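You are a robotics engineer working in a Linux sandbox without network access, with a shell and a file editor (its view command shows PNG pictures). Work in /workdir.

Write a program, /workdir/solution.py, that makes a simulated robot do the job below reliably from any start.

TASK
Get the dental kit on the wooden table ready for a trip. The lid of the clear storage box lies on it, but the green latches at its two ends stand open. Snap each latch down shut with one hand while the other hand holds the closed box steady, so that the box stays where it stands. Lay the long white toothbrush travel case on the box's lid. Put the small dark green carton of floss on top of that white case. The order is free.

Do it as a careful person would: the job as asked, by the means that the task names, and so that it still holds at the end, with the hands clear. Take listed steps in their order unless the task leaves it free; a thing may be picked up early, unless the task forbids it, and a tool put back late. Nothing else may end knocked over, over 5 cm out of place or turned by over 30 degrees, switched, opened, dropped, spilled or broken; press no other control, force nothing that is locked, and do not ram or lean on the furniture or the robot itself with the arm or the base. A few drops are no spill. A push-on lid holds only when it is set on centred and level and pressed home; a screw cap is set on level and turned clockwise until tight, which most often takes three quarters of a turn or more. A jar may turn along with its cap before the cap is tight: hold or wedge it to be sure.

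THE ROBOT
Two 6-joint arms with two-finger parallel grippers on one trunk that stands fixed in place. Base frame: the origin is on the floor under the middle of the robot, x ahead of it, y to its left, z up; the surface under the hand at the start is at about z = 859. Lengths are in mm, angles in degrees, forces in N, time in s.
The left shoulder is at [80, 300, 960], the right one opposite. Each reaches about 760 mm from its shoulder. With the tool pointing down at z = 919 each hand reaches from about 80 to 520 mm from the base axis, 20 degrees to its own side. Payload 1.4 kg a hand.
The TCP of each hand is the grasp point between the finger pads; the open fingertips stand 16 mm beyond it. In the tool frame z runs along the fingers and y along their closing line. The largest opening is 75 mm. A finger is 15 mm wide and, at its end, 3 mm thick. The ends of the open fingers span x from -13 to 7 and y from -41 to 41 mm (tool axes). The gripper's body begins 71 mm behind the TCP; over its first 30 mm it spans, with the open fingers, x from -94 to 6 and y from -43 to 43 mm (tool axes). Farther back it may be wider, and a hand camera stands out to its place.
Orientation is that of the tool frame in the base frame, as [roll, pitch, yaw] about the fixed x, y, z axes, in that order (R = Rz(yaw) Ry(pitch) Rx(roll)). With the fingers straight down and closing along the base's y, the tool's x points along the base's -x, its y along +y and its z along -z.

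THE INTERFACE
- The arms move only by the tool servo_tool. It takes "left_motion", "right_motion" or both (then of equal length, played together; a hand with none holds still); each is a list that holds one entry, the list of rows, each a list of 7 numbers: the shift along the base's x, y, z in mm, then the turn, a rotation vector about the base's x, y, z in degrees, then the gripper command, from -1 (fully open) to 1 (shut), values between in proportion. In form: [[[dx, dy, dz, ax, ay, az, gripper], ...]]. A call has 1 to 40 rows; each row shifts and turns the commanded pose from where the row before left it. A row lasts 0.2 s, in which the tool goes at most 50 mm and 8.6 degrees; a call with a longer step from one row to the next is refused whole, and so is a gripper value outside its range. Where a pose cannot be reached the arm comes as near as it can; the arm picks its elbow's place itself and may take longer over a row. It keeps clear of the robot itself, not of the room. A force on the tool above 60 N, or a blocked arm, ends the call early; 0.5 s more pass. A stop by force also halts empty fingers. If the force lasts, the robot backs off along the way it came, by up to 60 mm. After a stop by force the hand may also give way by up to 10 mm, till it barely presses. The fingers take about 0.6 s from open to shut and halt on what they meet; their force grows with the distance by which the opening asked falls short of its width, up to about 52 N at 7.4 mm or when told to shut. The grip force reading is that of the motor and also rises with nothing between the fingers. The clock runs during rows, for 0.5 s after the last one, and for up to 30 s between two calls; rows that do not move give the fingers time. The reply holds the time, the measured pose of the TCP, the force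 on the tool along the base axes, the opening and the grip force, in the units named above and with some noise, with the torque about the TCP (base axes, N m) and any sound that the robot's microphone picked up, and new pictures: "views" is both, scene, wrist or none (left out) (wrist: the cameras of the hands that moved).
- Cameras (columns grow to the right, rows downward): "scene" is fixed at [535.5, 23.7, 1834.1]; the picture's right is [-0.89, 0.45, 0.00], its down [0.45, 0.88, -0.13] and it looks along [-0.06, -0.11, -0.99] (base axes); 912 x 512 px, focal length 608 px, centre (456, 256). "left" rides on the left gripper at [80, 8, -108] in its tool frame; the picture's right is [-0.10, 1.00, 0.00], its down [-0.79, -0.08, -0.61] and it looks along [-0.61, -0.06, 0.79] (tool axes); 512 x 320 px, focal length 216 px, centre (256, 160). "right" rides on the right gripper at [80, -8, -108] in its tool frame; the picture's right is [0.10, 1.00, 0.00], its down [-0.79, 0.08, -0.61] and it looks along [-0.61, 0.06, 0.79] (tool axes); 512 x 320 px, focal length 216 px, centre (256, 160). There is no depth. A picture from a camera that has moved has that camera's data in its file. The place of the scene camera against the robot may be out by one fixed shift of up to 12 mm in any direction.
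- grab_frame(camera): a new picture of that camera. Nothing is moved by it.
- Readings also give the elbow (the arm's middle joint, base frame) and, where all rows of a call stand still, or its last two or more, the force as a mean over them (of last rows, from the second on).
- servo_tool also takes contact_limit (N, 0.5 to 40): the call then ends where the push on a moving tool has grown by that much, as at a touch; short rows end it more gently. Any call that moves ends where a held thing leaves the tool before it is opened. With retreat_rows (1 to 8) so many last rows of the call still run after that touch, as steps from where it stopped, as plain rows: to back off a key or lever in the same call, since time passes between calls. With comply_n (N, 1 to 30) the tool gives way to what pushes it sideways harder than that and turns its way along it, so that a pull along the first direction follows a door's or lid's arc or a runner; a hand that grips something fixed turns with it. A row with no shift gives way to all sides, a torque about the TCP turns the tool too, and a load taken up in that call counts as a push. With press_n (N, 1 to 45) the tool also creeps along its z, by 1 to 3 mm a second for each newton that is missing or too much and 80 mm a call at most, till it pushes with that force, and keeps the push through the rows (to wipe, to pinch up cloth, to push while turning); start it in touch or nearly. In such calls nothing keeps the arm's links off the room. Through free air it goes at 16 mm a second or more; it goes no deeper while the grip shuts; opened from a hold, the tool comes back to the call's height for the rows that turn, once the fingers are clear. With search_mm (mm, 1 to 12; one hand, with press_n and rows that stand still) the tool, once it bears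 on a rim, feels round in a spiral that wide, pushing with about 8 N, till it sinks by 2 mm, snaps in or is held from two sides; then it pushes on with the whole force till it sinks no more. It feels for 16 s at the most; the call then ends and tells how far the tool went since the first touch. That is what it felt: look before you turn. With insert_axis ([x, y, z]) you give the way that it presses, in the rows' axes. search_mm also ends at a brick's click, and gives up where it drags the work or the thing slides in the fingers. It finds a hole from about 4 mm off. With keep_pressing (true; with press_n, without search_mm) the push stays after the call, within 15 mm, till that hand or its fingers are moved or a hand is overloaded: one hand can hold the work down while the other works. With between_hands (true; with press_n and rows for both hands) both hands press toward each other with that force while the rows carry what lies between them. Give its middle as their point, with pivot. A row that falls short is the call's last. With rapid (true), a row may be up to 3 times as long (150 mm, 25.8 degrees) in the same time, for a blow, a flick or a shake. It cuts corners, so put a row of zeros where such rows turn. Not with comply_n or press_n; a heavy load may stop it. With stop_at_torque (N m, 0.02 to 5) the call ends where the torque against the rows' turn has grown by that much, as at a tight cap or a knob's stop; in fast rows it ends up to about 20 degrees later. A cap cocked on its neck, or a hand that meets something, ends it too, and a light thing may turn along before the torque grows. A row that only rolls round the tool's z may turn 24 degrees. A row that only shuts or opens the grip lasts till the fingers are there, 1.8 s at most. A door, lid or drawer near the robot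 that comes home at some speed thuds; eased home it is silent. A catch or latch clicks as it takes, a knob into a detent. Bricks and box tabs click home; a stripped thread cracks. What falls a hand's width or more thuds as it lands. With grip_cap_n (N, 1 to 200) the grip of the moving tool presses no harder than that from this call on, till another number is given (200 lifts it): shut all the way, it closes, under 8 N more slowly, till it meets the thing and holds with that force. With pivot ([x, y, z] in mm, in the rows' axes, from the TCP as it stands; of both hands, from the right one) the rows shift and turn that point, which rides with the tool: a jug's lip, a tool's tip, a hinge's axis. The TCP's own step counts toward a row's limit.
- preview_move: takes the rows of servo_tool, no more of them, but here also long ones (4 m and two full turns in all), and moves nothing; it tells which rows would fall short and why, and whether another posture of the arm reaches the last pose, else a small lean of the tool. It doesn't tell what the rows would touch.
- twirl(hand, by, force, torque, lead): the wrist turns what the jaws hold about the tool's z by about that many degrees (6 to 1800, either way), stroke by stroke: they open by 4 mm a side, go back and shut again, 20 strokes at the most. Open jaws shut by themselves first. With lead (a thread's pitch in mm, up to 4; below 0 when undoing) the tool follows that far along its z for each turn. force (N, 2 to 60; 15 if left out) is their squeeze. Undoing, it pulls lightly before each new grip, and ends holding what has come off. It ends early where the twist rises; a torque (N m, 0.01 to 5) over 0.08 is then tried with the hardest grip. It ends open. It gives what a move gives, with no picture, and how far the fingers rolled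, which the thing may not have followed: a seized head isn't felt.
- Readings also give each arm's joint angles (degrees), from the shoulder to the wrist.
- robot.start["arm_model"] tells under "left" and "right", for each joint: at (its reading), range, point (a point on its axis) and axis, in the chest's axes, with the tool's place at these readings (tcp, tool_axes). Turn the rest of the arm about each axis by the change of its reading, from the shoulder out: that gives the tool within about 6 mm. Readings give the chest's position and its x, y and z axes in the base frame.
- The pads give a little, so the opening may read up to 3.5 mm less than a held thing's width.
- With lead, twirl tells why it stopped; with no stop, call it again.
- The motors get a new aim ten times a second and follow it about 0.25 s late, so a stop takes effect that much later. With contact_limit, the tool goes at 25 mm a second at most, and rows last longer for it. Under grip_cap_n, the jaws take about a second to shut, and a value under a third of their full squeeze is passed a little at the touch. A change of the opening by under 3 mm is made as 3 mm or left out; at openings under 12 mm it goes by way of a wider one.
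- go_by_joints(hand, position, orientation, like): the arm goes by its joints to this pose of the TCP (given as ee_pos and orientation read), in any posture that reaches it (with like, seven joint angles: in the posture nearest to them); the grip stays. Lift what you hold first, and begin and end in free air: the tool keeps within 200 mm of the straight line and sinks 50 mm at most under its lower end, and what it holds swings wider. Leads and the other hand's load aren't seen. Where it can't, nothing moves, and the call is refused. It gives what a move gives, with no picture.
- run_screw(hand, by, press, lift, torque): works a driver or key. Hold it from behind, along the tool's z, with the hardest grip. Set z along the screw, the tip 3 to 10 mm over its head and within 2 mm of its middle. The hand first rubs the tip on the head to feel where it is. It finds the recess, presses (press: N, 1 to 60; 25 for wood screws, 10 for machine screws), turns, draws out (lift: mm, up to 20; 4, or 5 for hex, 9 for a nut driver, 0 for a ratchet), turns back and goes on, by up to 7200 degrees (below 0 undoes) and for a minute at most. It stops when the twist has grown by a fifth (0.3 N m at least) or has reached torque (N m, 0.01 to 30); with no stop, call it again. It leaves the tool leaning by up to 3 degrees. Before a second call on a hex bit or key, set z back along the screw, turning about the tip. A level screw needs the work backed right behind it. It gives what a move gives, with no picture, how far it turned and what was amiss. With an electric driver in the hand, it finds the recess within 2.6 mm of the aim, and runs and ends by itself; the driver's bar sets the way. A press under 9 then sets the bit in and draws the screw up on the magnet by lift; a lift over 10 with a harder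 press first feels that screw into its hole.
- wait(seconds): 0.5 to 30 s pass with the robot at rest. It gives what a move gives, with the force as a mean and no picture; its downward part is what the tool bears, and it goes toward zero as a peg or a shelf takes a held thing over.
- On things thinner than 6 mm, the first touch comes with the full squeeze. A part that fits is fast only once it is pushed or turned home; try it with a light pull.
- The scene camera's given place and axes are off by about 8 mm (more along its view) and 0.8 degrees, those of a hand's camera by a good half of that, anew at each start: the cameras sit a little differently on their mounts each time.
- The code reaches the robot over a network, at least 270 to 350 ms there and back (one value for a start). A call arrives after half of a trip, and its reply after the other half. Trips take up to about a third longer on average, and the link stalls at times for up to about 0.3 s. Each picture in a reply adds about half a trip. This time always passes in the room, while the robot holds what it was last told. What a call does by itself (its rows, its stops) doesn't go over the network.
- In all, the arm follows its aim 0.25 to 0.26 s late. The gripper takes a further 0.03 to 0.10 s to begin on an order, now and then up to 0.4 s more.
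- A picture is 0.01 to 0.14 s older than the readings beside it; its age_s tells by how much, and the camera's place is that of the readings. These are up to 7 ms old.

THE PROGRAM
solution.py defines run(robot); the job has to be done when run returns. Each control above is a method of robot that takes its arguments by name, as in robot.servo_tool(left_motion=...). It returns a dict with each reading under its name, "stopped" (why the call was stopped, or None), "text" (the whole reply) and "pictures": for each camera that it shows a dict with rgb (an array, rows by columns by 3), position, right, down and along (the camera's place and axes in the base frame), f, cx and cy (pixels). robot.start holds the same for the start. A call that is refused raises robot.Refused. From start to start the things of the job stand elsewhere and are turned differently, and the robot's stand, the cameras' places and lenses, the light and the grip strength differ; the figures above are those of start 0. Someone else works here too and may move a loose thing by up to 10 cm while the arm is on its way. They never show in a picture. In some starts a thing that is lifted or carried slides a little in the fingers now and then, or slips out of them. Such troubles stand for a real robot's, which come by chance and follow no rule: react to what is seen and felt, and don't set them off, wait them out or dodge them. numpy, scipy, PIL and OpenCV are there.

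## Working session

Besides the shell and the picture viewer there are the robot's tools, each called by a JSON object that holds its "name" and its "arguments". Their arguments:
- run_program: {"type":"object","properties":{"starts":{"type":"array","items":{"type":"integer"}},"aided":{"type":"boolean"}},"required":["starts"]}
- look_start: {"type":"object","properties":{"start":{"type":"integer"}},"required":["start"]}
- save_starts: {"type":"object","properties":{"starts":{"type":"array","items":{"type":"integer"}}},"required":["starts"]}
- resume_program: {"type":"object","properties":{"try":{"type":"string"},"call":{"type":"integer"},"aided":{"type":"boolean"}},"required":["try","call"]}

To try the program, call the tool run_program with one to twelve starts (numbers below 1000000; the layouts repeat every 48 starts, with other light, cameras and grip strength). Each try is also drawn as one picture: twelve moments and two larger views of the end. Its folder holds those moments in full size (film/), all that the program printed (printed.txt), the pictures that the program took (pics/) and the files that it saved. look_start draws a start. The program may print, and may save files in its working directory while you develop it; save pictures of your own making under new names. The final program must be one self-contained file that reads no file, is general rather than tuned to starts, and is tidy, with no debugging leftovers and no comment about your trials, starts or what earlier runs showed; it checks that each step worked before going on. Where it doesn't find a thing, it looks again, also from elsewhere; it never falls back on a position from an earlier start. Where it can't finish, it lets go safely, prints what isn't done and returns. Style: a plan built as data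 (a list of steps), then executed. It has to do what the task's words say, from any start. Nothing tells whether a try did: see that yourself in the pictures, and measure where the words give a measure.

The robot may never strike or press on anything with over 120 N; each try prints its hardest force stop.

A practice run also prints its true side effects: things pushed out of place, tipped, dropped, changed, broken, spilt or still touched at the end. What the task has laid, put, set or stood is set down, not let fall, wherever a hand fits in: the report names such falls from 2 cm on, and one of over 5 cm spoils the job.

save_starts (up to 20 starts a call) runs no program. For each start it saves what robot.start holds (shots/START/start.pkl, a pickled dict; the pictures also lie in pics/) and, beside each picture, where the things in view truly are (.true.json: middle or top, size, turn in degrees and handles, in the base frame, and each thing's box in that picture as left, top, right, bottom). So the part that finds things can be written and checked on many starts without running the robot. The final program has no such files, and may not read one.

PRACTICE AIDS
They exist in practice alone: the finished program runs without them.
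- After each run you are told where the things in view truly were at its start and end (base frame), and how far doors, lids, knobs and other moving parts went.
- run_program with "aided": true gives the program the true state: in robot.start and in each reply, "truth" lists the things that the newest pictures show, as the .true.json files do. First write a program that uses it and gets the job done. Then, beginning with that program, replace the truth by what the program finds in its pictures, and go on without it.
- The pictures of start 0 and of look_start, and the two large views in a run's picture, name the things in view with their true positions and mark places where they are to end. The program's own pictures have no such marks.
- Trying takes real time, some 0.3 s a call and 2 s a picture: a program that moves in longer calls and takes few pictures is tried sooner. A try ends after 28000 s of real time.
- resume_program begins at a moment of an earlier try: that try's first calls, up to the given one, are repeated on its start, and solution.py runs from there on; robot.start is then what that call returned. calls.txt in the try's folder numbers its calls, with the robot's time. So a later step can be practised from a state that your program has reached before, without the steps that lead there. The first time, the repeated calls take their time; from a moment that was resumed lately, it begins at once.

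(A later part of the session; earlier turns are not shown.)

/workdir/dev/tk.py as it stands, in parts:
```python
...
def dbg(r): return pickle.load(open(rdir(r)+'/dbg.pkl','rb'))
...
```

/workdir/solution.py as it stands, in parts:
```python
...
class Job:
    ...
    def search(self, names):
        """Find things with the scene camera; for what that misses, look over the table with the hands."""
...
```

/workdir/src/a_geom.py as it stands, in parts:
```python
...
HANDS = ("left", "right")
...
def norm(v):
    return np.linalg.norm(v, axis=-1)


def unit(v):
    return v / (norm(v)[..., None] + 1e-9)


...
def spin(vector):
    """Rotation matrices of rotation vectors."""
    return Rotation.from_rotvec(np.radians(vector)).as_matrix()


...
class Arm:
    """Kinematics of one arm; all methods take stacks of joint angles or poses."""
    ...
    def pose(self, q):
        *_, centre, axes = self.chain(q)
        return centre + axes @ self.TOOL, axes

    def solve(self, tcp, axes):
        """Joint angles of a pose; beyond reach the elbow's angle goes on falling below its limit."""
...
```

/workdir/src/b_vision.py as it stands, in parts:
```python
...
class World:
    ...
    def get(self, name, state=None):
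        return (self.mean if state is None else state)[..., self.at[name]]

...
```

```bash
cd /workdir && cat dev/tk.py dev/t6.py dev/rep.py; ls runs; tr -s ' ' < runs/009_start9/log.txt | cut -c1-170 | sed -n '/shut_latch/,$p' | head -40
```

```text
import sys,pickle,json,time,glob,os
for _f in sorted(glob.glob('/workdir/src/[a-d]_*.py')): exec(compile(open(_f).read(),_f,'exec'))
np.set_printoptions(suppress=True,precision=1,linewidth=200)
NAMES={'box':'clear storage box','case':'toothbrush travel case','floss':'mint floss pack','lozenges':'throat lozenges pack','tester':'battery tester'}
def shots_of(rep,last=None):
    r=rep if 'left_ee_pos' in rep else last
    j={h:np.delete(np.array(r[h+'_joint angles'],float),2) for h in HANDS}; o={h:r[h+'_gripper_width'] for h in HANDS}
    return {c:Shot(c,p,j,o) for c,p in rep.get('pictures',{}).items()}
def truth(rep):
    t=rep['truth']
    if isinstance(t,dict): t=t.get('things',t)
    return {x['name']:x for x in t}
def start_truth(i):
    T={}
    for c in('left','right','scene'): T.update({x['name']:x for x in json.load(open(f'/workdir/shots/{i}/pics/000_{c}.true.json'))['things']})
    return T
def err(w,n,T,joints=None):
    t=T.get(NAMES[n])
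    if t is None or n not in w.things: return None
    o,A,s=w.block(n,None,joints); c=o+A[:,2]*s[2]/2
    y=heading(A[:,0])-t['yaw']-(90 if t['size'][0]>t['size'][1] else 0)
    return np.r_[c-t['centre'],(y+90)%180-90]
def draw(w,shot,rgb,k=1):
    im=rgb.copy(); cl=w.clear_of_robot(shot); im[...,2]=np.where(cl>0,im[...,2],np.minimum(im[...,2].astype(int)+50,255))
    im=cv2.resize(im,None,fx=k,fy=k,interpolation=cv2.INTER_CUBIC if k>1 else cv2.INTER_AREA)
    for p in [n for n in w.things if n!='box']+(list(LATCH_END) if 'box' in w.things else [])+(['finger A','finger B'] if shot.camera in HANDS else []):
        px,d=w.project(w.points(p,shot),shot)
        if d.min()<10: continue
        q=(np.clip((px+.5)*k-.5,-3000,3000)*16).astype(np.int32); f=p.startswith('fi')
        cv2.polylines(im,[q if f else cv2.convexHull(q)],not f,(255,0,255),1,cv2.LINE_AA,4)
    return im
def sheet(tiles,cols,out='/workdir/dev/z.png'):
    h=max(t.shape[0] for t in tiles); wd=max(t.shape[1] for t in tiles)
    M=np.zeros((h*((len(tiles)+cols-1)//cols),wd*cols,3),np.uint8)
    for k,t in enumerate(tiles): M[k//cols*h:k//cols*h+t.shape[0],k%cols*wd:k%cols*wd+t.shape[1]]=t
    cv2.imwrite(out,M[...,::-1])
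def label(im,s):
    im=np.ascontiguousarray(im); cv2.putText(im,str(s),(4,14),0,.45,(0,0,0),3); cv2.putText(im,str(s),(4,14),0,.45,(255,255,0),1); return im
def load(i):
    s=pickle.load(open(f'/workdir/shots/{i}/start.pkl','rb')); sh=shots_of(s)
    return s,sh,World({h:Arm(h,s) for h in HANDS},sh)
import functools,copy
def rdir(r): return r if os.path.isdir(r) else sorted(glob.glob('/workdir/runs/'+(r.replace(':','_start') if ':' in r else '*_start'+r)))[-1]
@functools.lru_cache(4)
def dbg(r): return pickle.load(open(rdir(r)+'/dbg.pkl','rb'))
def recall(r,k,when='before'):
    D,MV,st=dbg(r); d=D[k]; c,meta,j,o=d['shot']
    mp=dict(zip([0]+[n for n,kw,_ in MV if kw.get('views')],sorted({int(os.path.basename(f).split('_')[0]) for f in glob.glob(rdir(r)+'/pics/*.png')})))
    rgb=np.ascontiguousarray(cv2.imread('%s/pics/%03d_%s.png'%(rdir(r),mp[meta['call']],c))[...,::-1]); sh=Shot(c,dict(meta,rgb=rgb),j,o)
    w=World({h:Arm(h,st) for h in HANDS},{h:sh for h in HANDS}); w.mounts=d['mounts']; m,P,th=copy.deepcopy(d[when]); w.mean,w.covariance=m,P; w.things={k:Thing(**v) for k,v in th.items()}
    return w,sh,rgb,d
def dots(w,sh,im,names,k):
    for n in names:
        if n not in w.things: continue
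        for p in (LATCH_END if n=='box' else [n]):
            _,pl,nm=w.outline(p,sh,w.mean); fo,va,iv=w.edges(pl,nm,4,n,sh,w.clear_view(p,sh))
            for a,b,v,i in zip(pl,fo,va,iv):
                if i: cv2.circle(im,tuple(((b if v else a)*k+k/2).astype(int).tolist()),2,(0,80,255) if v else (255,0,0),-1)
    return im
from tk import *
np.set_printoptions(precision=2)
D,MV,st=dbg(sys.argv[1]); h=sys.argv[2]; arm=Arm(h,st); J=lambda r:np.delete(np.array(r[h+'_joint angles']),2)
q=J(st); p,R=arm.pose(q); c=q
for n,kw,r in MV:
    rows=np.array(kw.get(h+'_motion',[[]])[0])
    for row in rows: p=p+row[:3]; R=spin(row[3:6])@R
    c1=arm.solve(p,R)
    if len(rows) and int(sys.argv[3])<=n<=int(sys.argv[4]): print(n,len(rows),'dc',c1-c,'dq',J(r)-q,'lead',c1-J(r))
    c,q=c1,J(r)
from tk import *
import re
for r in sys.argv[1:]:
    d=rdir(r); L=open(d+'/log.txt').read().split('\n'); D,MV,st=dbg(r)
    print('==',d[14:],*[l.strip() for l in L if l.startswith(('TROUBLE','END')) or 'Error' in l or (l.startswith('   #'))],sep=' | ')
003_start0
004_start0
004_start14
004_start4
005_start0
006_start0
007_start0
008_start0
009_start1
009_start13
009_start26
009_start9
shut_latch ('latch A',) #15 cpu 4
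 plan ('left', 'latch A', 0) 1 [ -9.5 -13.6 87.5 -0.1]
 plan ('left', 'latch A', 1) 6 [ -7.6 -14.1 -144.5 -0.1]
 plan ('left', 'latch A', -1) 6 [ -9.1 -11.8 85.8 -0.6]
 plan ('right', 'latch A', 0) 1 [ 8.9 -16.8 167.4 -1. ]
 plan ('right', 'latch A', 1) 6 [ 14.1 -20.1 169. -0.3]
 plan ('right', 'latch A', -1) 6 [ 7.5 -13.6 147.5 -0.2]
 12 observe #19 left [['box']] [-1.9 1.3 -0.5] bo 98/93/1 bo 98/94/0 lo 89/89/0 fl 86/77/0 
 13 observe #21 right [] [ 0.8 -1. -1.3] bo 95/97/1 lo 89/80/1 fl!88/28/0 
 go right #22 err [-1.5 -0.2 3.6] F [5.9 3.2 3.3]
 go left #25 err [-1.8 1.6 -1.8] F [1.4 0.8 2.8]
 14 observe #26 left [['box']] [ 0.4 0.1 -0.4] bo 100/95/0 bo 100/95/0 lo 86/88/0 fl 88/75/0 
 go left #27 err [-3.5 1.9 -0.3] F [-3.6 3. 0.8]
 #31 stopped in row 5 (right hand): the arm was blocked (hand on something outside); the commanded pose is now the measured one ['stopped in row 5 (right hand): the arm w
TROUBLE a move ended early (stopped in row 5 (right hand): the arm was blocked (hand on something outside); the commanded pose is now the measured one) #31
make_safe () #31 cpu 9
search (['box', 'case', 'floss'],) #34 cpu 9
 15 observe #37 scene [['box', 'case', 'floss']] bo 96/90/2 bo 100/92/0 lo 95/87/0 te 95/71/0 fl 89/85/0 fl 89/84/0 ca 96/90/0 ca 100/90/0 
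shut_latch ('latch A',) #37 cpu 9
 plan ('left', 'latch A', 0) 1 [ -9.8 -13.6 87.3 -0.1]
 plan ('left', 'latch A', 1) 6 [ -8. -13.8 -144.6 0.3]
 plan ('left', 'latch A', -1) 6 [ -9.2 -11.9 85.4 -0.2]
 plan ('right', 'latch A', 0) 1 [ 8.6 -16.7 168.6 -0.8]
 plan ('right', 'latch A', 1) 6 [ 13.2 -19.6 170.4 -2.3]
 plan ('right', 'latch A', -1) 6 [ 7.2 -13.6 147.6 -0.2]
 16 observe #41 left [['box']] [-0.2 -0.5 -0.6] bo 92/89/3 bo 91/88/3 lo 85/90/0 fl 83/70/0 
 17 observe #43 right [] [-1. 0. -2.6] bo 100/95/0 ca 92/81/2 te!33/71/1 
 go right #44 err [-13.9 3.5 -1.4] F [ 1.1 -0.7 2.9]
 go left #47 err [ 5.8 -4.2 -1.2] F [1.5 0.2 1.6]
 18 observe #48 left [['box']] [-0.9 -0.2 -0.7] bo 84/83/1 bo 82/84/1 lo 81/90/2 fl!46/54/0 
 go left #49 err [ 7.3 -4.2 33.8] F [-7.7 5.7 14.5]
 #51 stopped in row 6 (right hand): the arm was blocked; the commanded pose is now the measured one ['stopped in row 6 (right hand): the arm was blocked; the commanded po
TROUBLE a move ended early (stopped in row 6 (right hand): the arm was blocked; the commanded pose is now the measured one) #51
make_safe () #51 cpu 14
search (['box', 'case', 'floss'],) #54 cpu 14
 19 observe #57 scene [['box', 'case', 'floss']] bo!43/78/0 bo 100/91/3 lo 93/89/0 te 95/71/0 fl 89/84/0 fl 89/86/0 ca 98/91/0 ca 100/91/0 
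shut_latch ('latch A',) #57 cpu 14
 plan ('left', 'latch A', 0) 1 [ -9.9 -13.7 87.6 0.6]
 plan ('left', 'latch A', 1) 6 [ -7.9 -13.9 -144.3 -0.4]
 plan ('left', 'latch A', -1) 6 [ -8.8 -12.3 85.5 0.2]
```

```bash
cd /workdir/dev && cat > t7.py <<'E'
from tk import *
D,MV,st=dbg(sys.argv[1]); 
S={}
for h in HANDS:
    arm=Arm(h,st); S[h]=[arm,*arm.pose(np.delete(np.array(st[h+'_joint angles']),2))]
for n,kw,r in MV:
    out=[]
    for h in HANDS:
        arm,p,R=S[h]; rows=np.array(kw.get(h+'_motion',[[]])[0])
        for row in rows: p=p+row[:3]; R=spin(row[3:6])@R
        q=np.delete(np.array(r[h+'_joint angles']),2); m,M=arm.pose(q)
        if len(rows) or len(sys.argv)>4: out.append('%s %d pos %s off %s %.0fdeg dq %s F %s'%(h[0],len(rows),m.round(),(p-m).round(),np.degrees(norm(Rotation.from_matrix(R@M.T).as_rotvec())),(arm.solve(p,R)-q).round(),np.round(r[h+'_force'])))
        if r['stopped']: p,R=m,M
        S[h][1:]=p,R
    if int(sys.argv[2])<=n<=int(sys.argv[3]): print(' '.join((('#%d t%.1f '%(n,r['t']))+' | '.join(out)).replace('. ',' ').replace('.]',']').split()),r['stopped'] or '',[l for l in r['text'].split('\n') if 'reach' in l or 'heard' in l] or '')
E
python3 t7.py 009:9 21 34; echo; python3 t7.py 009:9 42 52; echo; python3 rep.py 009:1 009:26 | tr '|' '\n' | cut -c1-150
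```

```text
#21 t54.1 r 1 pos [559 12 995] off [ 1 1 -1] 0deg dq [-0 1 -1 1 -0 -0] F [1 1 1]  
#22 t56.4 r 6 pos [556 9 961] off [ 0 1 -2] 0deg dq [ 0 0 -0 0 0 0] F [6 3 3]  
#23 t58.8 r 8 pos [555 10 959] off [-21 -12 -41] 9deg dq [ 0 2 1 5 -1 1] F [4 3 8]  
#24 t61.1 r 7 pos [553 11 956] off [-48 -30 -85] 19deg dq [-0 5 3 10 -2 1] F [ 1 0 13]  
#25 t63.1 l 6 pos [397 121 977] off [ 0 -1 -5] 0deg dq [ 0 0 1 -1 0 0] F [1 1 3]  
#26 t64.1 l 1 pos [397 121 977] off [ 0 -1 -5] 0deg dq [ 0 0 1 -1 0 0] F [1 1 1]  
#27 t68.9 l 18 pos [397 120 923] off [ 8 -4 2] 1deg dq [ 0 1 -1 -1 0 0] F [-4 3 1]  
#28 t72.1 l 12 pos [399 119 924] off [ 41 -18 28] 11deg dq [ 0 -0 -1 -10 -1 2] F [-6 3 0] | r 12 pos [549 13 951] off [ -99 -27 -114] 30deg dq [ 2 8 4 17 -7 2] F [ 3 -5 16]  
#29 t73.9 l 5 pos [400 118 924] off [ 54 -24 40] 15deg dq [ 0 -0 -2 -13 -1 2] F [-9 6 0] | r 5 pos [549 13 951] off [-120 -28 -123] 34deg dq [ 3 8 5 19 -9 2] F [ 3 -5 17]  
#30 t75.8 l 5 pos [401 118 925] off [ 67 -30 54] 19deg dq [ 0 -0 -3 -17 -1 3] F [-11 5 2] | r 5 pos [547 14 949] off [-140 -29 -130] 39deg dq [ 3 9 6 21 -11 2] F [ 4 -6 20]  
#31 t78.1 l 5 pos [391 123 919] off [ 89 -41 74] 27deg dq [ 0 -0 -3 -23 -2 4] F [-0 0 -1] | r 5 pos [559 20 964] off [-172 -36 -151] 48deg dq [ 4 11 7 28 -15 3] F [-3 -3 -1] stopped in row 5 (right hand): the arm was blocked (hand on something outside); the commanded pose is now the measured one 
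#32 t79.9 l 5 pos [399 120 922] off [-8 3 -3] 2deg dq [-0 -0 -0 2 0 -0] F [-0 1 -0] | r 5 pos [556 18 961] off [3 3 2] 1deg dq [ 0 0 0 -1 1 0] F [-4 -4 -1]  
#33 t81.8 l 5 pos [403 120 986] off [-10 6 3] 2deg dq [-0 -1 -1 4 0 -1] F [-1 -1 -2]  
#34 t83.6 r 5 pos [530 4 997] off [11 5 23] 6deg dq [ 0 -1 0 -5 2 -0] F [5 4 2]  

#42 t110.2 r 19 pos [550 7 983] off [14 7 14] 5deg dq [ -1 11 -24 15 -5 -2] F [-8 -6 -3]  
#43 t111.3 r 1 pos [550 8 983] off [14 6 14] 5deg dq [ -2 11 -24 15 -5 -2] F [-6 -4 -2]  
#44 t113.6 r 6 pos [546 17 960] off [10 3 4] 6deg dq [ -2 8 -16 12 -5 -3] F [ 1 -1 3]  
#45 t116.2 r 9 pos [542 19 959] off [-18 -17 -46] 15deg dq [-2 7 -9 16 -4 -3] F [3 1 9]  
#46 t118.8 r 9 pos [538 20 954] off [-55 -40 -98] 28deg dq [-2 8 -5 23 -5 -4] F [ 2 -0 15]  
#47 t120.9 l 6 pos [405 115 978] off [-10 6 -8] 4deg dq [-0 1 -0 3 1 -1] F [2 0 2]  
#48 t121.9 l 1 pos [405 115 978] off [-10 6 -8] 4deg dq [-0 1 -0 3 1 -1] F [1 1 1]  
#49 t127.2 l 21 pos [410 114 954] off [ -5 5 -36] 6deg dq [ 0 4 1 -0 2 -0] F [-8 6 14]  
#50 t131.1 l 15 pos [454 98 986] off [-7 1 -5] 2deg dq [ 0 0 -1 3 0 -0] F [-3 2 0] | r 15 pos [537 18 949] off [-116 -39 -128] 41deg dq [ -0 10 -3 31 -11 -6] F [ 5 -2 20]  
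#51 t133.6 l 6 pos [467 91 999] off [-7 3 -5] 3deg dq [ 0 -0 -1 3 0 -0] F [0 1 0] | r 6 pos [545 22 963] off [-148 -45 -152] 50deg dq [ 0 12 -3 37 -14 -8] F [-5 -3 0] stopped in row 6 (right hand): the arm was blocked; the commanded pose is now the measured one 
#52 t135.4 l 5 pos [ 468 90 1000] off [-0 0 -1] 0deg dq [ 0 0 0 0 0 -0] F [0 0 0] | r 5 pos [543 21 961] off [2 1 2] 1deg dq [ 0 -0 1 -2 0 0] F [-3 -3 -0]  

== 
 009_start1 
 #34 stopped in row 4 (right hand): the arm was blocked (hand on something outside); the commanded pose is now the measured one ['heard: click', 'stop
 TROUBLE a move ended early (stopped in row 4 (right hand): the arm was blocked (hand on something outside); the commanded pose is now the measured on
 #54 stopped in row 5 (right hand): the arm was blocked; the commanded pose is now the measured one ['stopped in row 5 (right hand): the arm was block
 TROUBLE a move ended early (stopped in row 5 (right hand): the arm was blocked; the commanded pose is now the measured one) #54 
 #67 None ["right hand out of reach, approached as far as the arm can: row 2 (row 2: the arm can't take that pose from this posture; short by 7.0 mm a
 TROUBLE a move ended early (out of reach) #67 
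 #92 None ['heard: click'] 
 #135 None ["left hand out of reach, approached as far as the arm can: row 12 (row 12: the arm can't take that pose from this posture; short by 12.0 m
 TROUBLE a move ended early (out of reach) #135 
 END #172 cpu 42
== 
 009_start26 
 #31 stopped in row 5 (right hand): the arm was blocked; the commanded pose is now the measured one ['heard: click', 'stopped in row 5 (right hand): t
 TROUBLE a move ended early (stopped in row 5 (right hand): the arm was blocked; the commanded pose is now the measured one) #31 
 #52 stopped in row 5 (right hand): the arm was blocked; the commanded pose is now the measured one ['stopped in row 5 (right hand): the arm was block
 TROUBLE a move ended early (stopped in row 5 (right hand): the arm was blocked; the commanded pose is now the measured one) #52 
 #71 stopped in row 15 (right hand): the arm was blocked; the commanded pose is now the measured one ['stopped in row 15 (right hand): the arm was blo
 TROUBLE a move ended early (stopped in row 15 (right hand): the arm was blocked; the commanded pose is now the measured one) #71 
 #80 None ['left hand out of reach, approached as far as the arm can: row 15 (row 15: the arm is stretched; short by 9.0 mm and 2.0 degrees)'] 
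 TROUBLE a move ended early (out of reach) #80 
 #91 None ['right hand out of reach, approached as far as the arm can: row 26 (row 26: joint 4 at its end (1 is at the shoulder); short by 11.0 mm and
 TROUBLE a move ended early (out of reach) #91 
 #102 None ["right hand out of reach, approached as far as the arm can: row 1 (row 1: the arm would meet the robot's body; short by 13.0 mm and 2.0 de
 TROUBLE a move ended early (out of reach) #102 
 TROUBLE the floss is not seen where it was #136 
 TROUBLE the floss is not seen where it was #148 
 TROUBLE the floss is not seen where it was #161 
 TROUBLE the floss is not on the case #166 
 TROUBLE the floss is not on the case #169 
 TROUBLE the floss is not on the case #172 
 END #176 cpu 59
```

View /workdir/runs/009_start9/film.png

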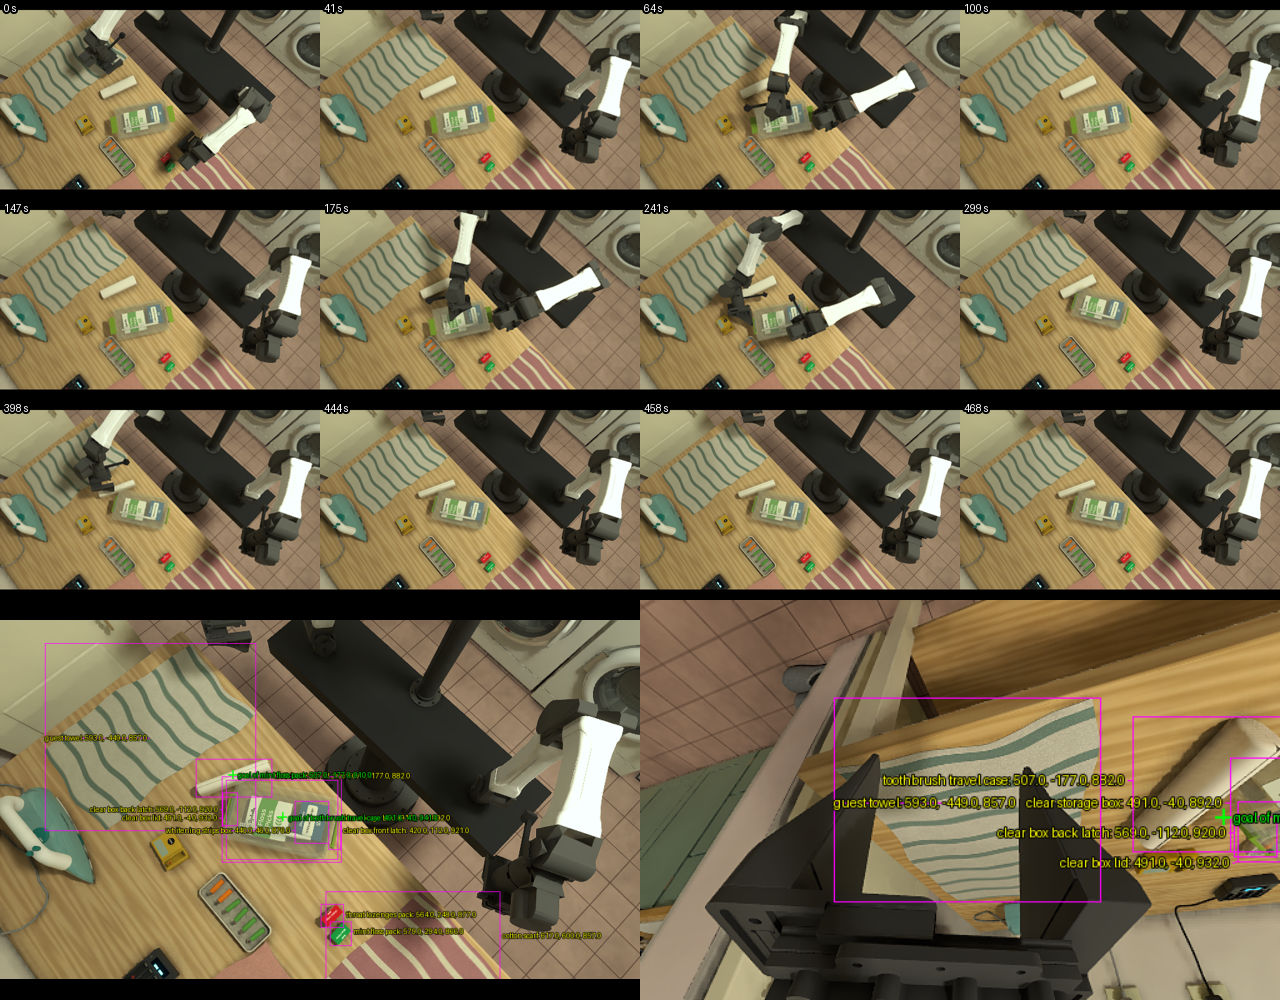

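```bash
cd /workdir/dev && python3 t7.py 009:1 30 36; echo; python3 t7.py 009:26 27 33; echo; grep -n "click" ../runs/008_start0/log.txt; python3 t7.py 008:0 28 34; python3 - <<'E'
from tk import *
for r,ns in (('009:1',(34,67,135)),('009:26',(80,91,102))):
    D,MV,st=dbg(r)
    for n,kw,rep in MV:
        if n in ns: print(r,n,[l for l in rep['text'].split('\n') if 'reach' in l or 'stopp' in l])
E
```

```text
#30 t79.2 l 5 pos [592 203 919] off [-15 -77 15] 15deg dq [ 5 0 0 -2 -12 -1] F [-5 12 -1] | r 5 pos [597 11 950] off [-109 -10 -144] 31deg dq [ 3 9 7 14 -3 -2] F [ -3 -10 21]  
#31 t81.1 l 5 pos [591 202 919] off [-20 -92 19] 18deg dq [ 6 0 0 -2 -15 -1] F [ 1 15 1] | r 5 pos [596 12 947] off [-122 -6 -150] 33deg dq [ 4 10 6 16 -4 -3] F [ 3 -9 24]  
#32 t82.9 l 5 pos [591 200 919] off [ -26 -107 22] 21deg dq [ 7 1 0 -2 -18 -1] F [-2 18 2] | r 5 pos [595 13 943] off [-135 -2 -155] 36deg dq [ 5 11 7 17 -5 -3] F [ 3 -10 25]  
#33 t84.5 l 4 pos [591 199 919] off [ -31 -122 27] 24deg dq [ 8 1 -0 -2 -20 -1] F [-1 20 1] | r 4 pos [594 14 942] off [-149 1 -162] 38deg dq [ 6 12 7 18 -6 -3] F [ -3 -15 24]  
#34 t86.7 l 4 pos [591 203 916] off [ -39 -141 35] 30deg dq [ 9 1 0 -3 -26 -2] F [-5 1 -2] | r 4 pos [605 16 962] off [-174 3 -189] 45deg dq [ 6 14 7 22 -9 -4] F [-12 -6 -2] stopped in row 4 (right hand): the arm was blocked (hand on something outside); the commanded pose is now the measured one ['heard: click']
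#35 t88.5 l 5 pos [592 203 917] off [-0 -1 -1] 1deg dq [ 0 -0 0 -0 1 0] F [-2 1 -0] | r 5 pos [602 15 960] off [2 0 2] 1deg dq [-0 -0 0 -1 0 0] F [-11 -5 -2]  
#36 t90.4 l 5 pos [582 199 975] off [0 6 5] 3deg dq [ 0 -1 1 -0 3 0] F [-2 1 -2]  

#27 t71.9 l 18 pos [397 -3 932] off [ 5 -1 -3] 1deg dq [-1 1 -0 -1 -0 -1] F [-3 2 -0]  
#28 t75.1 l 12 pos [399 -1 931] off [36 3 17] 9deg dq [-2 0 -1 -5 6 -0] F [-5 -1 1] | r 12 pos [593 3 939] off [ -79 -35 -130] 29deg dq [ 1 8 5 17 6 -4] F [ 4 2 17]  
#29 t77.0 l 5 pos [400 -0 932] off [49 6 24] 12deg dq [-2 0 -1 -8 8 -1] F [-10 0 0] | r 5 pos [592 4 938] off [ -98 -39 -141] 33deg dq [ 1 9 6 20 6 -4] F [ 8 2 20]  
#30 t78.8 l 5 pos [401 1 932] off [61 8 31] 15deg dq [ -3 0 -1 -10 10 -1] F [-11 -3 1] | r 5 pos [591 4 938] off [-117 -43 -149] 38deg dq [ 1 9 7 24 6 -5] F [ 2 1 20]  
#31 t81.2 l 5 pos [396 2 927] off [80 11 44] 21deg dq [ -4 0 -2 -13 14 -1] F [-1 -0 1] | r 5 pos [600 10 954] off [-145 -53 -174] 47deg dq [ 2 11 7 31 7 -6] F [-9 -2 -2] stopped in row 5 (right hand): the arm was blocked; the commanded pose is now the measured one ['heard: click']
#32 t83.0 l 5 pos [400 1 929] off [-4 1 -2] 1deg dq [-0 0 -0 1 -1 0] F [ 0 -0 1] | r 5 pos [594 7 949] off [6 3 6] 2deg dq [-0 0 -0 -3 -0 0] F [-8 -2 -1]  
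#33 t84.8 l 5 pos [402 -3 991] off [-8 2 3] 2deg dq [ 0 -1 -0 2 -1 -0] F [ 2 -2 -0]  

28:   #31 None ['heard: click']
39:   #52 None ['heard: click']
#28 t70.4 l 9 pos [497 75 926] off [ 7 -38 16] 9deg dq [ 2 -0 -0 -6 -6 0] F [-2 7 1] | r 9 pos [ 544 -120 953] off [-49 -2 -75] 17deg dq [ 2 7 4 7 2 -1] F [-1 -6 16]  
#29 t72.0 l 4 pos [497 74 926] off [ 8 -52 23] 12deg dq [ 3 0 -0 -8 -8 1] F [-2 8 1] | r 4 pos [ 543 -119 952] off [-58 4 -79] 19deg dq [ 2 7 4 8 0 -1] F [ 1 -6 20]  
#30 t73.6 l 4 pos [497 73 926] off [ 8 -66 31] 16deg dq [ 3 0 -1 -10 -10 1] F [-6 12 0] | r 4 pos [ 542 -118 951] off [-66 10 -85] 20deg dq [ 3 8 5 8 -1 -1] F [ 3 -9 21]  
#31 t75.2 l 4 pos [497 70 925] off [ 8 -77 40] 19deg dq [ 4 -0 -1 -12 -12 1] F [-8 15 -1] | r 4 pos [ 542 -118 950] off [-75 17 -89] 22deg dq [ 4 8 6 8 -2 -1] F [ -2 -12 21]  ['heard: click']
#32 t77.6 l 8 pos [497 79 924] off [-0 0 1] 0deg dq [-0 -1 1 -1 -0 0] F [-0 -0 -0] | r 8 pos [ 546 -123 955] off [-27 -20 -58] 12deg dq [ 0 4 3 4 5 -1] F [-4 -1 11]  
#33 t80.2 l 9 pos [ 494 78 1024] off [ 1 2 -1] 1deg dq [-0 1 -1 1 0 -0] F [-6 2 -4]  
#34 t82.6 r 8 pos [ 547 -122 994] off [ 1 1 -2] 1deg dq [ 0 2 -3 2 0 -0] F [-10 -2 -5]  
009:1 34 ['stopped in row 4 (right hand): the arm was blocked (hand on something outside); the commanded pose is now the measured one']
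009:1 67 ["right hand out of reach, approached as far as the arm can: row 2 (row 2: the arm can't take that pose from this posture; short by 7.0 mm and 2.0 degrees)"]
009:1 135 ["left hand out of reach, approached as far as the arm can: row 12 (row 12: the arm can't take that pose from this posture; short by 12.0 mm and 3.0 degrees)"]
009:26 80 ['left hand out of reach, approached as far as the arm can: row 15 (row 15: the arm is stretched; short by 9.0 mm and 2.0 degrees)']
009:26 91 ['right hand out of reach, approached as far as the arm can: row 26 (row 26: joint 4 at its end (1 is at the shoulder); short by 11.0 mm and 2.0 degrees)']
009:26 102 ["right hand out of reach, approached as far as the arm can: row 1 (row 1: the arm would meet the robot's body; short by 13.0 mm and 2.0 degrees)"]
```

```bash
cd /workdir && cat src/a_geom.py > solution.py && cat >> solution.py <<'E'

def run(robot):
    np.set_printoptions(suppress=True,precision=2,linewidth=200)
    h='left'; arm=Arm(h,robot.start)
    J=lambda r:np.delete(np.array(r[h+'_joint angles']),2)
    q0=J(robot.start); print(q0,arm.low,arm.high)
    def stretch(q):
        # how far the command is from the straight elbow, by previews along three directions
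        p,R=arm.pose(q); out=[]
        for d in (X,unit(X+1.5*Z),unit(X-Y)):
            s=np.arange(0,600,.1); qq=arm.solve(p+s[:,None]*d,R); k=np.argmax(qq[:,2]<=arm.straight+1e-6)
            rows=[[*(d*(s[k]-12)),0,0,0,-1]]+[[*(d*.75),0,0,0,-1]]*39
            t=robot.preview_move(left_motion=[np.array(rows).tolist()])['text']
            out.append(t[:130])
        print(*out,sep='\n')
    print(robot.preview_move(left_motion=[[[10,0,10,0,0,0,-1]]]))
    stretch(q0)
    for dq in ([0,-15,0,0,0,0],[10,-25,10,-10,10,10],[0,-15,0,0,0,0],[0,-15,0,0,0,0],[0,-14,0,0,0,0]):
        q=q0+dq; p,R=arm.pose(q)
        r=robot.go_by_joints(hand=h,position=p.tolist(),orientation=Rotation.from_matrix(R).as_euler('xyz',degrees=True).tolist(),like=np.insert(q,2,0).tolist())
        print(r['t'],q-J(r),p-r['left_ee_pos'],r['stopped'],[l for l in r['text'].split('\n') if not l.startswith(('left','right','chest','t:'))])
    stretch(q)
E
```

```text
(no output)
```

{"name": "run_program", "arguments": {"starts": [1], "aided": true}}

```text
start 1: the program ran to its end; ended at 8 s after 12 calls; force stops 0; side effects: none; picture: runs/010_start1/film.png
truly, at the start (base frame, mm): clear storage box middle [603.0, 62.0, 893.0], turned -175.0 degrees; clear box front latch middle [596.0, 203.0, 940.0], turned to 90.0 degrees (shut 0.0, open 90.0); clear box back latch middle [621.0, -79.0, 940.0], turned to 90.0 degrees (shut 0.0, open 90.0); toothbrush travel case middle [713.0, -183.0, 874.0], turned -14.0 degrees; clear box lid middle [603.0, 62.0, 934.0], turned -175.0 degrees; mint floss pack middle [448.0, 179.0, 867.0], turned -176.0 degrees; whitening strips box middle [582.0, 130.0, 877.0], turned -175.0 degrees; throat lozenges pack middle [654.0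, 277.0, 879.0], turned -175.0 degrees; guest towel middle [699.0, -460.0, 859.0], its own corners [[429.0, -327.0, 859.0], [450.0, -618.0, 861.0], [951.0, -587.0, 859.0], [930.0, -296.0, 860.0]], 100% lying open; toothbrush middle [634.0, 53.0, 901.0], turned -175.0 degrees; floss picks box middle [607.0, 22.0, 877.0], turned -175.0 degrees; cotton scarf middle [604.0, 585.0, 858.0], its own corners [[328.0, 815.0, 859.0], [379.0, 321.0, 860.0], [877.0, 359.0, 859.0], [826.0, 853.0, 859.0]], 100% lying open; rechargeable battery middle [769.0, 155.0, 869.0], turned -89.0 degrees; rechargeable battery middle [771.0, 124.0, 869.0], turned -85.0 degrees; battery tester button middle [806.0, -162.0, 878.0], slid to -0.0 (shut 0.0, open 2.0); rechargeable battery middle [774.0, 93.0, 869.0], turned -81.0 degrees
truly, at the end (base frame, mm): clear storage box middle [603.0, 62.0, 893.0], turned -175.0 degrees; clear box front latch middle [596.0, 203.0, 940.0], turned to 90.0 degrees (shut 0.0, open 90.0); clear box back latch middle [621.0, -79.0, 940.0], turned to 90.0 degrees (shut 0.0, open 90.0); toothbrush travel case middle [713.0, -183.0, 874.0], turned -14.0 degrees; clear box lid middle [603.0, 62.0, 934.0], turned -175.0 degrees; mint floss pack middle [448.0, 179.0, 867.0], turned -176.0 degrees; whitening strips box middle [582.0, 130.0, 877.0], turned -175.0 degrees; throat lozenges pack middle [654.0, 277.0, 879.0], turned -175.0 degrees; guest towel middle [699.0, -460.0, 859.0], its own corners [[429.0, -327.0, 859.0], [450.0, -618.0, 861.0], [951.0, -587.0, 859.0], [930.0, -296.0, 860.0]], 100% lying open; toothbrush middle [634.0, 53.0, 901.0], turned -175.0 degrees; floss picks box middle [607.0, 22.0, 877.0], turned -175.0 degrees; cotton scarf middle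 [604.0, 585.0, 858.0], its own corners [[328.0, 815.0, 859.0], [379.0, 321.0, 860.0], [877.0, 359.0, 859.0], [826.0, 853.0, 859.0]], 100% lying open; rechargeable battery middle [769.0, 155.0, 869.0], turned -89.0 degrees; rechargeable battery middle [771.0, 124.0, 869.0], turned -85.0 degrees; battery tester button middle [806.0, -162.0, 878.0], slid to -0.0 (shut 0.0, open 2.0); rechargeable battery middle [774.0, 93.0, 869.0], turned -81.0 degrees
truly, parts that move: clear box front latch turns from 0 (shut) to 90 (open) degrees: 90 at the start, 90 to 90 on the way, 90 at the end; clear box back latch turns from 0 (shut) to 90 (open) degrees: 90 at the start, 90 to 90 on the way, 90 at the end; battery tester button slides from 0 (shut) to 2 (open) mm: -0 at the start, -0 to -0 on the way, -0 at the end
top_z': 861.0, 'own_corners': [[429.0, -327.0, 859.0], [450.0, -618.0, 861.0], [951.0, -587.0, 859.0], [930.0, -296.0, 860.0]], 'lies_open': 1.0}, {'name': 'toothbrush', 'centre': [634.0, 53.0, 901.0], 'size': [12.0, 184.0, 18.0], 'yaw': -175.0, 'tilt': 0, 'foot_top_z': [892.0, 909.0]}, {'name': 'floss picks box', 'centre': [607.0, 22.0, 877.0], 'size': [100.0, 110.0, 30.0], 'yaw': -175.0, 'tilt': 0, 'foot_top_z': [862.0, 892.0]}, {'name': 'cotton scarf', 'centre': [604.0, 585.0, 858.0], 'corners': [[379.0, 321.0, 860.0], [877.0, 359.0, 859.0], [826.0, 853.0, 859.0], [328.0, 815.0, 859.0]], 'top_z': 861.0, 'own_corners': [[328.0, 815.0, 859.0], [379.0, 321.0, 860.0], [877.0, 359.0, 859.0], [826.0, 853.0, 859.0]], 'lies_open': 1.0}, {'name': 'rechargeable battery', 'centre': [769.0, 155.0, 869.0], 'size': [14.0, 50.0, 14.0], 'yaw': -89.0, 'tilt': 0, 'foot_top_z': [862.0, 875.0]}, {'name': 'rechargeable battery', 'centre': [771.0, 124.0, 869.0], 'size': [14.0, 50.0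, 14.0], 'yaw': -85.0, 'tilt': 0, 'foot_top_z': [862.0, 875.0]}, {'name': 'battery tester button', 'centre': [806.0, -162.0, 878.0], 'handles': [[806.0, -162.0, 880.0]], 'moves': 'slides', 'axis': [0.0, 0.0, -1.0], 'now': -0.0, 'shut_open': [0.0, 2.0]}, {'name': 'rechargeable battery', 'centre': [774.0, 93.0, 869.0], 'size': [14.0, 50.0, 14.0], 'yaw': -81.0, 'tilt': 0, 'foot_top_z': [862.0, 875.0]}], 'pictures': {}}
left hand would fall short: row 16, 17, 18, 19, 20, 21, 22, 23, 24, 25, 26, 27, 28, 29, 30, 31, 32, 33, 34, 35, 36, 37, 38, 39, 40
left hand would fall short: row 1, 2, 3, 4, 5, 6, 7, 8, 9, 10, 11, 12, 13, 14, 15, 16, 17, 18, 19, 20, 21, 22, 23, 24, 25, 26, 27,
left hand would fall short: row 16, 17, 18, 19, 20, 21, 22, 23, 24, 25, 26, 27, 28, 29, 30, 31, 32, 33, 34, 35, 36, 37, 38, 39, 40
2.4 [ 0.  -0.  -0.4  0.4  0.   0. ] [0.51 0.25 1.67] None []
3.5 [ 0.  -0.5  0.5 -0.2  0.4  0.3] [-1.27  1.15  0.18] None []
4.7 [ 0.   0.3 -0.5  0.1 -0.2 -0.5] [ 1.91 -0.05  0.57] None []
5.7 [-0.1  0.3 -0.3  0.1 -0.3 -0.3] [ 1.41 -0.35 -0.23] None []
6.8 [-0.1  0.5 -0.3  0.  -0.3 -0.1] [ 1.52 -0.35 -1.83] None []
left hand would fall short: row 20, 21, 22, 23, 24, 25, 26, 27, 28, 29, 30, 31, 32, 33, 34, 35, 36, 37, 38, 39, 40 (row 20: joint 
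left hand would fall short: row 1, 2, 3, 4, 5, 6, 7, 8, 9, 10, 11, 12, 13, 14, 15, 16, 17, 18, 19, 20, 21, 22, 23, 24, 25, 26, 27,
left hand would fall short: row 23, 24, 25, 26, 27, 28, 29, 30, 31, 32, 33, 34, 35, 36, 37, 38, 39, 40 (row 23: joint 4 at its end
```

```bash
cd /workdir && cat src/a_geom.py > solution.py && cat >> solution.py <<'E'

def run(robot):
    import re
    np.set_printoptions(suppress=True,precision=2,linewidth=200)
    h='left'; arm=Arm(h,robot.start)
    J=lambda r:np.delete(np.array(r[h+'_joint angles']),2)
    q0=J(robot.start); print(q0,arm.low,arm.high)
    def stretch():
        out=[]
        for d in (X,unit(X+.5*Z),unit(X-Y),unit(X-Z)):
            lo,st=0,10.
            for _ in range(2):
                rows=[[*(d*lo),0,0,0,-1]]+[[*(d*st),0,0,0,-1]]*39
                t=robot.preview_move(left_motion=[np.array(rows).tolist()])['text']
                m=re.search(r'row (\d+)',t); k=int(m.group(1)) if m else 41
                lo+=(k-2)*st; st/=39
            out.append(lo)
        print('   ',np.array(out))
    stretch()
    for dq in ([0]*6,[10,-25,10,-10,10,10],[0]*6,[-10,-5,-15,10,-10,-10],[0]*6):
        q=q0+dq; p,R=arm.pose(q)
        r=robot.go_by_joints(hand=h,position=p.tolist(),orientation=Rotation.from_matrix(R).as_euler('xyz',degrees=True).tolist(),like=np.insert(q,2,0).tolist())
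        print(r['t'],q-J(r),p-r['left_ee_pos'],r['stopped'],r['left_gripper_width'])
        if not any(dq): stretch()
E
```

```text
(no output)
```

{"name": "resume_program", "arguments": {"try": "010_start1", "call": 1}}

```text
start 1: the program ran to its end; ended at 17 s after 37 calls; force stops 0; side effects: none; picture: runs/011_start1/film.png
truly, at the start (base frame, mm): clear storage box middle [603.0, 62.0, 893.0], turned -175.0 degrees; clear box front latch middle [596.0, 203.0, 940.0], turned to 90.0 degrees (shut 0.0, open 90.0); clear box back latch middle [621.0, -79.0, 940.0], turned to 90.0 degrees (shut 0.0, open 90.0); toothbrush travel case middle [713.0, -183.0, 874.0], turned -14.0 degrees; clear box lid middle [603.0, 62.0, 934.0], turned -175.0 degrees; mint floss pack middle [448.0, 179.0, 867.0], turned -176.0 degrees; whitening strips box middle [582.0, 130.0, 877.0], turned -175.0 degrees; throat lozenges pack middle [654.0, 277.0, 879.0], turned -175.0 degrees; guest towel middle [699.0, -460.0, 859.0], its own corners [[429.0, -327.0, 859.0], [450.0, -618.0, 861.0], [951.0, -587.0, 859.0], [930.0, -296.0, 860.0]], 100% lying open; toothbrush middle [634.0, 53.0, 901.0], turned -175.0 degrees; floss picks box middle [607.0, 22.0, 877.0], turned -175.0 degrees; cotton scarf middle [604.0, 585.0, 858.0], its own corners [[328.0, 815.0, 859.0], [379.0, 321.0, 860.0], [877.0, 359.0, 859.0], [826.0, 853.0, 859.0]], 100% lying open; rechargeable battery middle [769.0, 155.0, 869.0], turned -89.0 degrees; rechargeable battery middle [771.0, 124.0, 869.0], turned -85.0 degrees; battery tester button middle [806.0, -162.0, 878.0], slid to -0.0 (shut 0.0, open 2.0); rechargeable battery middle [774.0, 93.0, 869.0], turned -81.0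 degrees
truly, at the end (base frame, mm): clear storage box middle [603.0, 62.0, 893.0], turned -175.0 degrees; clear box front latch middle [596.0, 203.0, 940.0], turned to 90.0 degrees (shut 0.0, open 90.0); clear box back latch middle [621.0, -79.0, 940.0], turned to 90.0 degrees (shut 0.0, open 90.0); toothbrush travel case middle [713.0, -183.0, 874.0], turned -14.0 degrees; clear box lid middle [603.0, 62.0, 934.0], turned -175.0 degrees; mint floss pack middle [448.0, 179.0, 867.0], turned -176.0 degrees; whitening strips box middle [582.0, 130.0, 877.0], turned -175.0 degrees; throat lozenges pack middle [654.0, 277.0, 879.0], turned -175.0 degrees; guest towel middle [699.0, -460.0, 859.0], its own corners [[429.0, -327.0, 859.0], [450.0, -618.0, 861.0], [951.0, -587.0, 859.0], [930.0, -296.0, 860.0]], 100% lying open; toothbrush middle [634.0, 53.0, 901.0], turned -175.0 degrees; floss picks box middle [607.0, 22.0, 877.0], turned -175.0 degrees; cotton scarf middle [604.0, 585.0, 858.0], its own corners [[328.0, 815.0, 859.0], [379.0, 321.0, 860.0], [877.0, 359.0, 859.0], [826.0, 853.0, 859.0]], 100% lying open; rechargeable battery middle [769.0, 155.0, 869.0], turned -89.0 degrees; rechargeable battery middle [771.0, 124.0, 869.0], turned -85.0 degrees; rechargeable battery middle [774.0, 93.0, 869.0], turned -81.0 degrees; battery tester button middle [806.0, -162.0, 878.0], slid to -0.0 (shut 0.0, open 2.0)
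truly, parts that move: clear box front latch turns from 0 (shut) to 90 (open) degrees: 90 at the start, 90 to 90 on the way, 90 at the end; clear box back latch turns from 0 (shut) to 90 (open) degrees: 90 at the start, 90 to 90 on the way, 90 at the end; battery tester button slides from 0 (shut) to 2 (open) mm: -0 at the start, -0 to -0 on the way, -0 at the end
[ 0.3 26.4 92.4 62.  90.2 -0.2] [-148.    -88.     21.76  -88.      2.   -118.  ] [173. 118. 175.  88. 178. 118.]
    [124.36 105.9  157.44 219.74]
3.8 [0. 0. 0. 0. 0. 0.] [ 0.33 -0.21 -0.14] None 75.0
    [123.85 105.38 157.44 219.74]
7.8 [ 0.1 -0.1  0.7  0.2  0.6  0.4] [-3.27  1.25 -3.32] None 75.0
9.1 [-0.1  0.3 -0.4  0.1 -0.3 -0.2] [ 2.03 -0.41 -0.54] None 75.0
    [123.85 105.38 157.44 219.74]
12.9 [-0.1 -0.2 -0.6  0.6 -0.4 -0.5] [ 0.4  -0.15  4.16] None 75.0
14.1 [0.1 0.3 0.3 0.1 0.4 0.5] [-2.17  0.09 -2.94] None 75.0
    [123.85 105.38 157.44 219.74]
```

```bash
cd /workdir && tr -s ' ' < runs/009_start26/log.txt | cut -c1-170 | sed -n "/put ('floss'/,\$p" | head -24; cat dev/t4.py dev/show.py
```

```text
put ('floss', 'case') #127 cpu 39
 plan ('left', 'floss', 'case', 1) 28 [16. 10.4 -1.2 4.7 0. 20.9 1.8]
 plan ('left', 'floss', 'case', 2) 18 [-34.9 0.3 0.2 -0.5 0. 3.3 11.8]
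 plan ('left', 'floss', 'case', 3) 24 [-32.7 -7.9 -4.4 2. 0. 9.8 -12.9]
 37 observe #131 left [['floss']] [-0.2 -0. 1.8] bo 71/80/1 lo 96/94/1 te 100/62/1 fl 98/66/0 fl 98/66/0 
 go left #133 err [-1.4 -0.8 -0.2] F [-4.3 0.9 -0.1]
 38 observe #134 left [['floss']] [0.9 0.9 0.4] bo 67/62/1 lo 100/94/1 te 63/68/0 fl 88/43/0 fl 88/43/0 
 go left #135 err [-0.2 1.2 0.4] F [-6.3 0.5 -0.4]
 39 observe #136 left [['floss']] [ 0.7 -0.2 0.4] bo!40/35/1 lo 100/97/1 te 84/66/0 fl!64/23/0 fl!62/23/0 
 40 find #136 left ['floss'] [0. 0. 0.] False
TROUBLE the floss is not seen where it was #136
make_safe () #136 cpu 44
search (['box', 'case', 'floss'],) #138 cpu 45
 41 observe #140 scene [['box', 'case', 'floss']] bo 96/91/0 bo 98/90/0 lo 66/86/0 te 98/73/0 fl 100/89/0 fl 100/89/0 ca 95/99/1 ca 98/99/0 
put ('floss', 'case') #140 cpu 45
 plan ('left', 'floss', 'case', 1) 27 [16.1 10.9 -0.7 -0.3 0. 13.3 2.4]
 plan ('left', 'floss', 'case', 2) 18 [-34.5 0.5 0.3 -0. 0. 3. 11.4]
 plan ('left', 'floss', 'case', 3) 23 [-32.8 -7.7 -4.4 1.1 0. 6. -13.2]
 42 observe #143 left [['floss']] [-1.3 -0.3 -0.3] bo 73/79/1 lo 98/94/1 te 100/61/0 fl 95/65/0 fl 95/65/0 
 go left #144 err [ 0.7 -0.1 0.6] F [-6.3 0.9 0.1]
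 43 observe #145 left [['floss']] [0.7 0.1 0.4] bo 62/57/1 lo 100/94/0 te 62/69/0 fl 91/48/0 fl 91/48/0 
 go left #147 err [0.4 0.7 1.2] F [-5.2 -0.1 -0.2]
 44 observe #148 left [['floss']] [0.5 0.3 0. ] bo!48/47/1 lo 100/97/1 te 90/64/0 fl!62/24/0 fl!64/24/1 
 45 find #148 left ['floss'] [0. 0. 0.] False
from tk import *
def true_world(i):
    s,sh,w=load(i); T=start_truth(i); w.mean[w.at['table']]=T['clear storage box']['foot_top_z'][0]
    for n,k in NAMES.items():
        if k in T:
            t=T[k]; w.lay(n,'table',t['centre'],t['yaw']+(90 if t['size'][0]>t['size'][1] else 0),1)
    return w
if __name__=='__main__':
  for i in map(int,sys.argv[2:]) if len(sys.argv)>2 else range(36):
    w=true_world(i); P=Planner(w); o=[]; t=time.time()
    if 'l' in sys.argv[1]:
      for l in LATCH_END:
        (c,pu),h,f=min(((P.latch_push(h,l,f),h,f) for h in HANDS for f in(0,1,-1)),key=lambda x:x[0][0]); hg=w.hinge(l); q=P.latch_stroke(h,l,f,pu)
        if c>4:o.append('%s %s f%d c%.0f s%.0f z%s x%s q%s'%(hg[0][:2].astype(int),h[0],f,c,pu[3],(np.degrees(np.arcsin(leaning(pu)[:,2]@hg[1]))).astype(int),(np.degrees(np.arcsin(leaning(pu)[:,0]@hg[1]))).astype(int),q[-1].astype(int)))
        if c>4:o.append(P.gaps(h,q[-1],np.vstack(hand_balls(75*abs(f)))).astype(int)); o.append(q[:,2].astype(int))
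    if 't' in sys.argv[1]:
      for n,tg,h in(('case','box','right'),('floss','case','left')):
        (c,r),q=min(((P.transfer(h,n,tg,q),q) for q in((1,3) if n=='case' else range(4))),key=lambda x:x[0][0])
        o.append('%s c%.0f q%d %s'%(n,c,q,r.round().astype(int)))
        b=w.block(tg); w.lay(n,tg,b[0]+b[1][:,:2]@r[4:6],heading(b[1][:,0])+r[6],1)
    print(i,*o,'%.0fs'%(time.time()-t),flush=True)
from tk import *
# show.py cols scale redo|after|before run/k,k,k ...
cols,k,mode=int(sys.argv[1]),float(sys.argv[2]),sys.argv[3]; tiles=[]
for a in sys.argv[4:]:
    r,ks=a.split('/')
    for i in map(int,ks.split(',')):
        w,sh,rgb,d=recall(r,i,'after' if mode=='after' else 'before')
        if mode=='redo':
            f0=w.fit; o=[]
            def fit(n,s,*a):
                f=f0(n,s,*a)
                if f: o.append('%s%s%.0f/%.0f/%.0f'%(n[:2],' ' if f.good() else '!',f.share*100,f.cover*100,f.surprise))
                return f
            w.fit=fit; w.observe(sh,*d['args']) if d['kind']=='observe' else w.find(d['args'][0],sh); print(r,i,*o)
        kk=k*1.5 if sh.camera=='scene' else k
        im=cv2.resize(rgb,None,fx=kk,fy=kk,interpolation=cv2.INTER_CUBIC) if mode=='raw' else dots(w,sh,draw(w,sh,rgb,kk),('box','case','floss'),kk)
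        if sh.camera=='scene':
            c=(w.project(w.block('box')[0][None] if 'box' in w.things else np.array([[520,0,860.]]),sh)[0][0]*kk).astype(int); W,H=int(512*k),int(320*k)
            x=np.clip(c[0]-W//2,0,im.shape[1]-W); y=np.clip(c[1]-H//2,0,im.shape[0]-H); im=im[y:y+H,x:x+W]
        tiles.append(label(im,f'{r}/{i} {sh.camera}'))
sheet(tiles,cols)
```

```bash
cd /workdir/dev && python3 show.py 2 1.2 after 009:26/38,39
```

```text
(no output)
```

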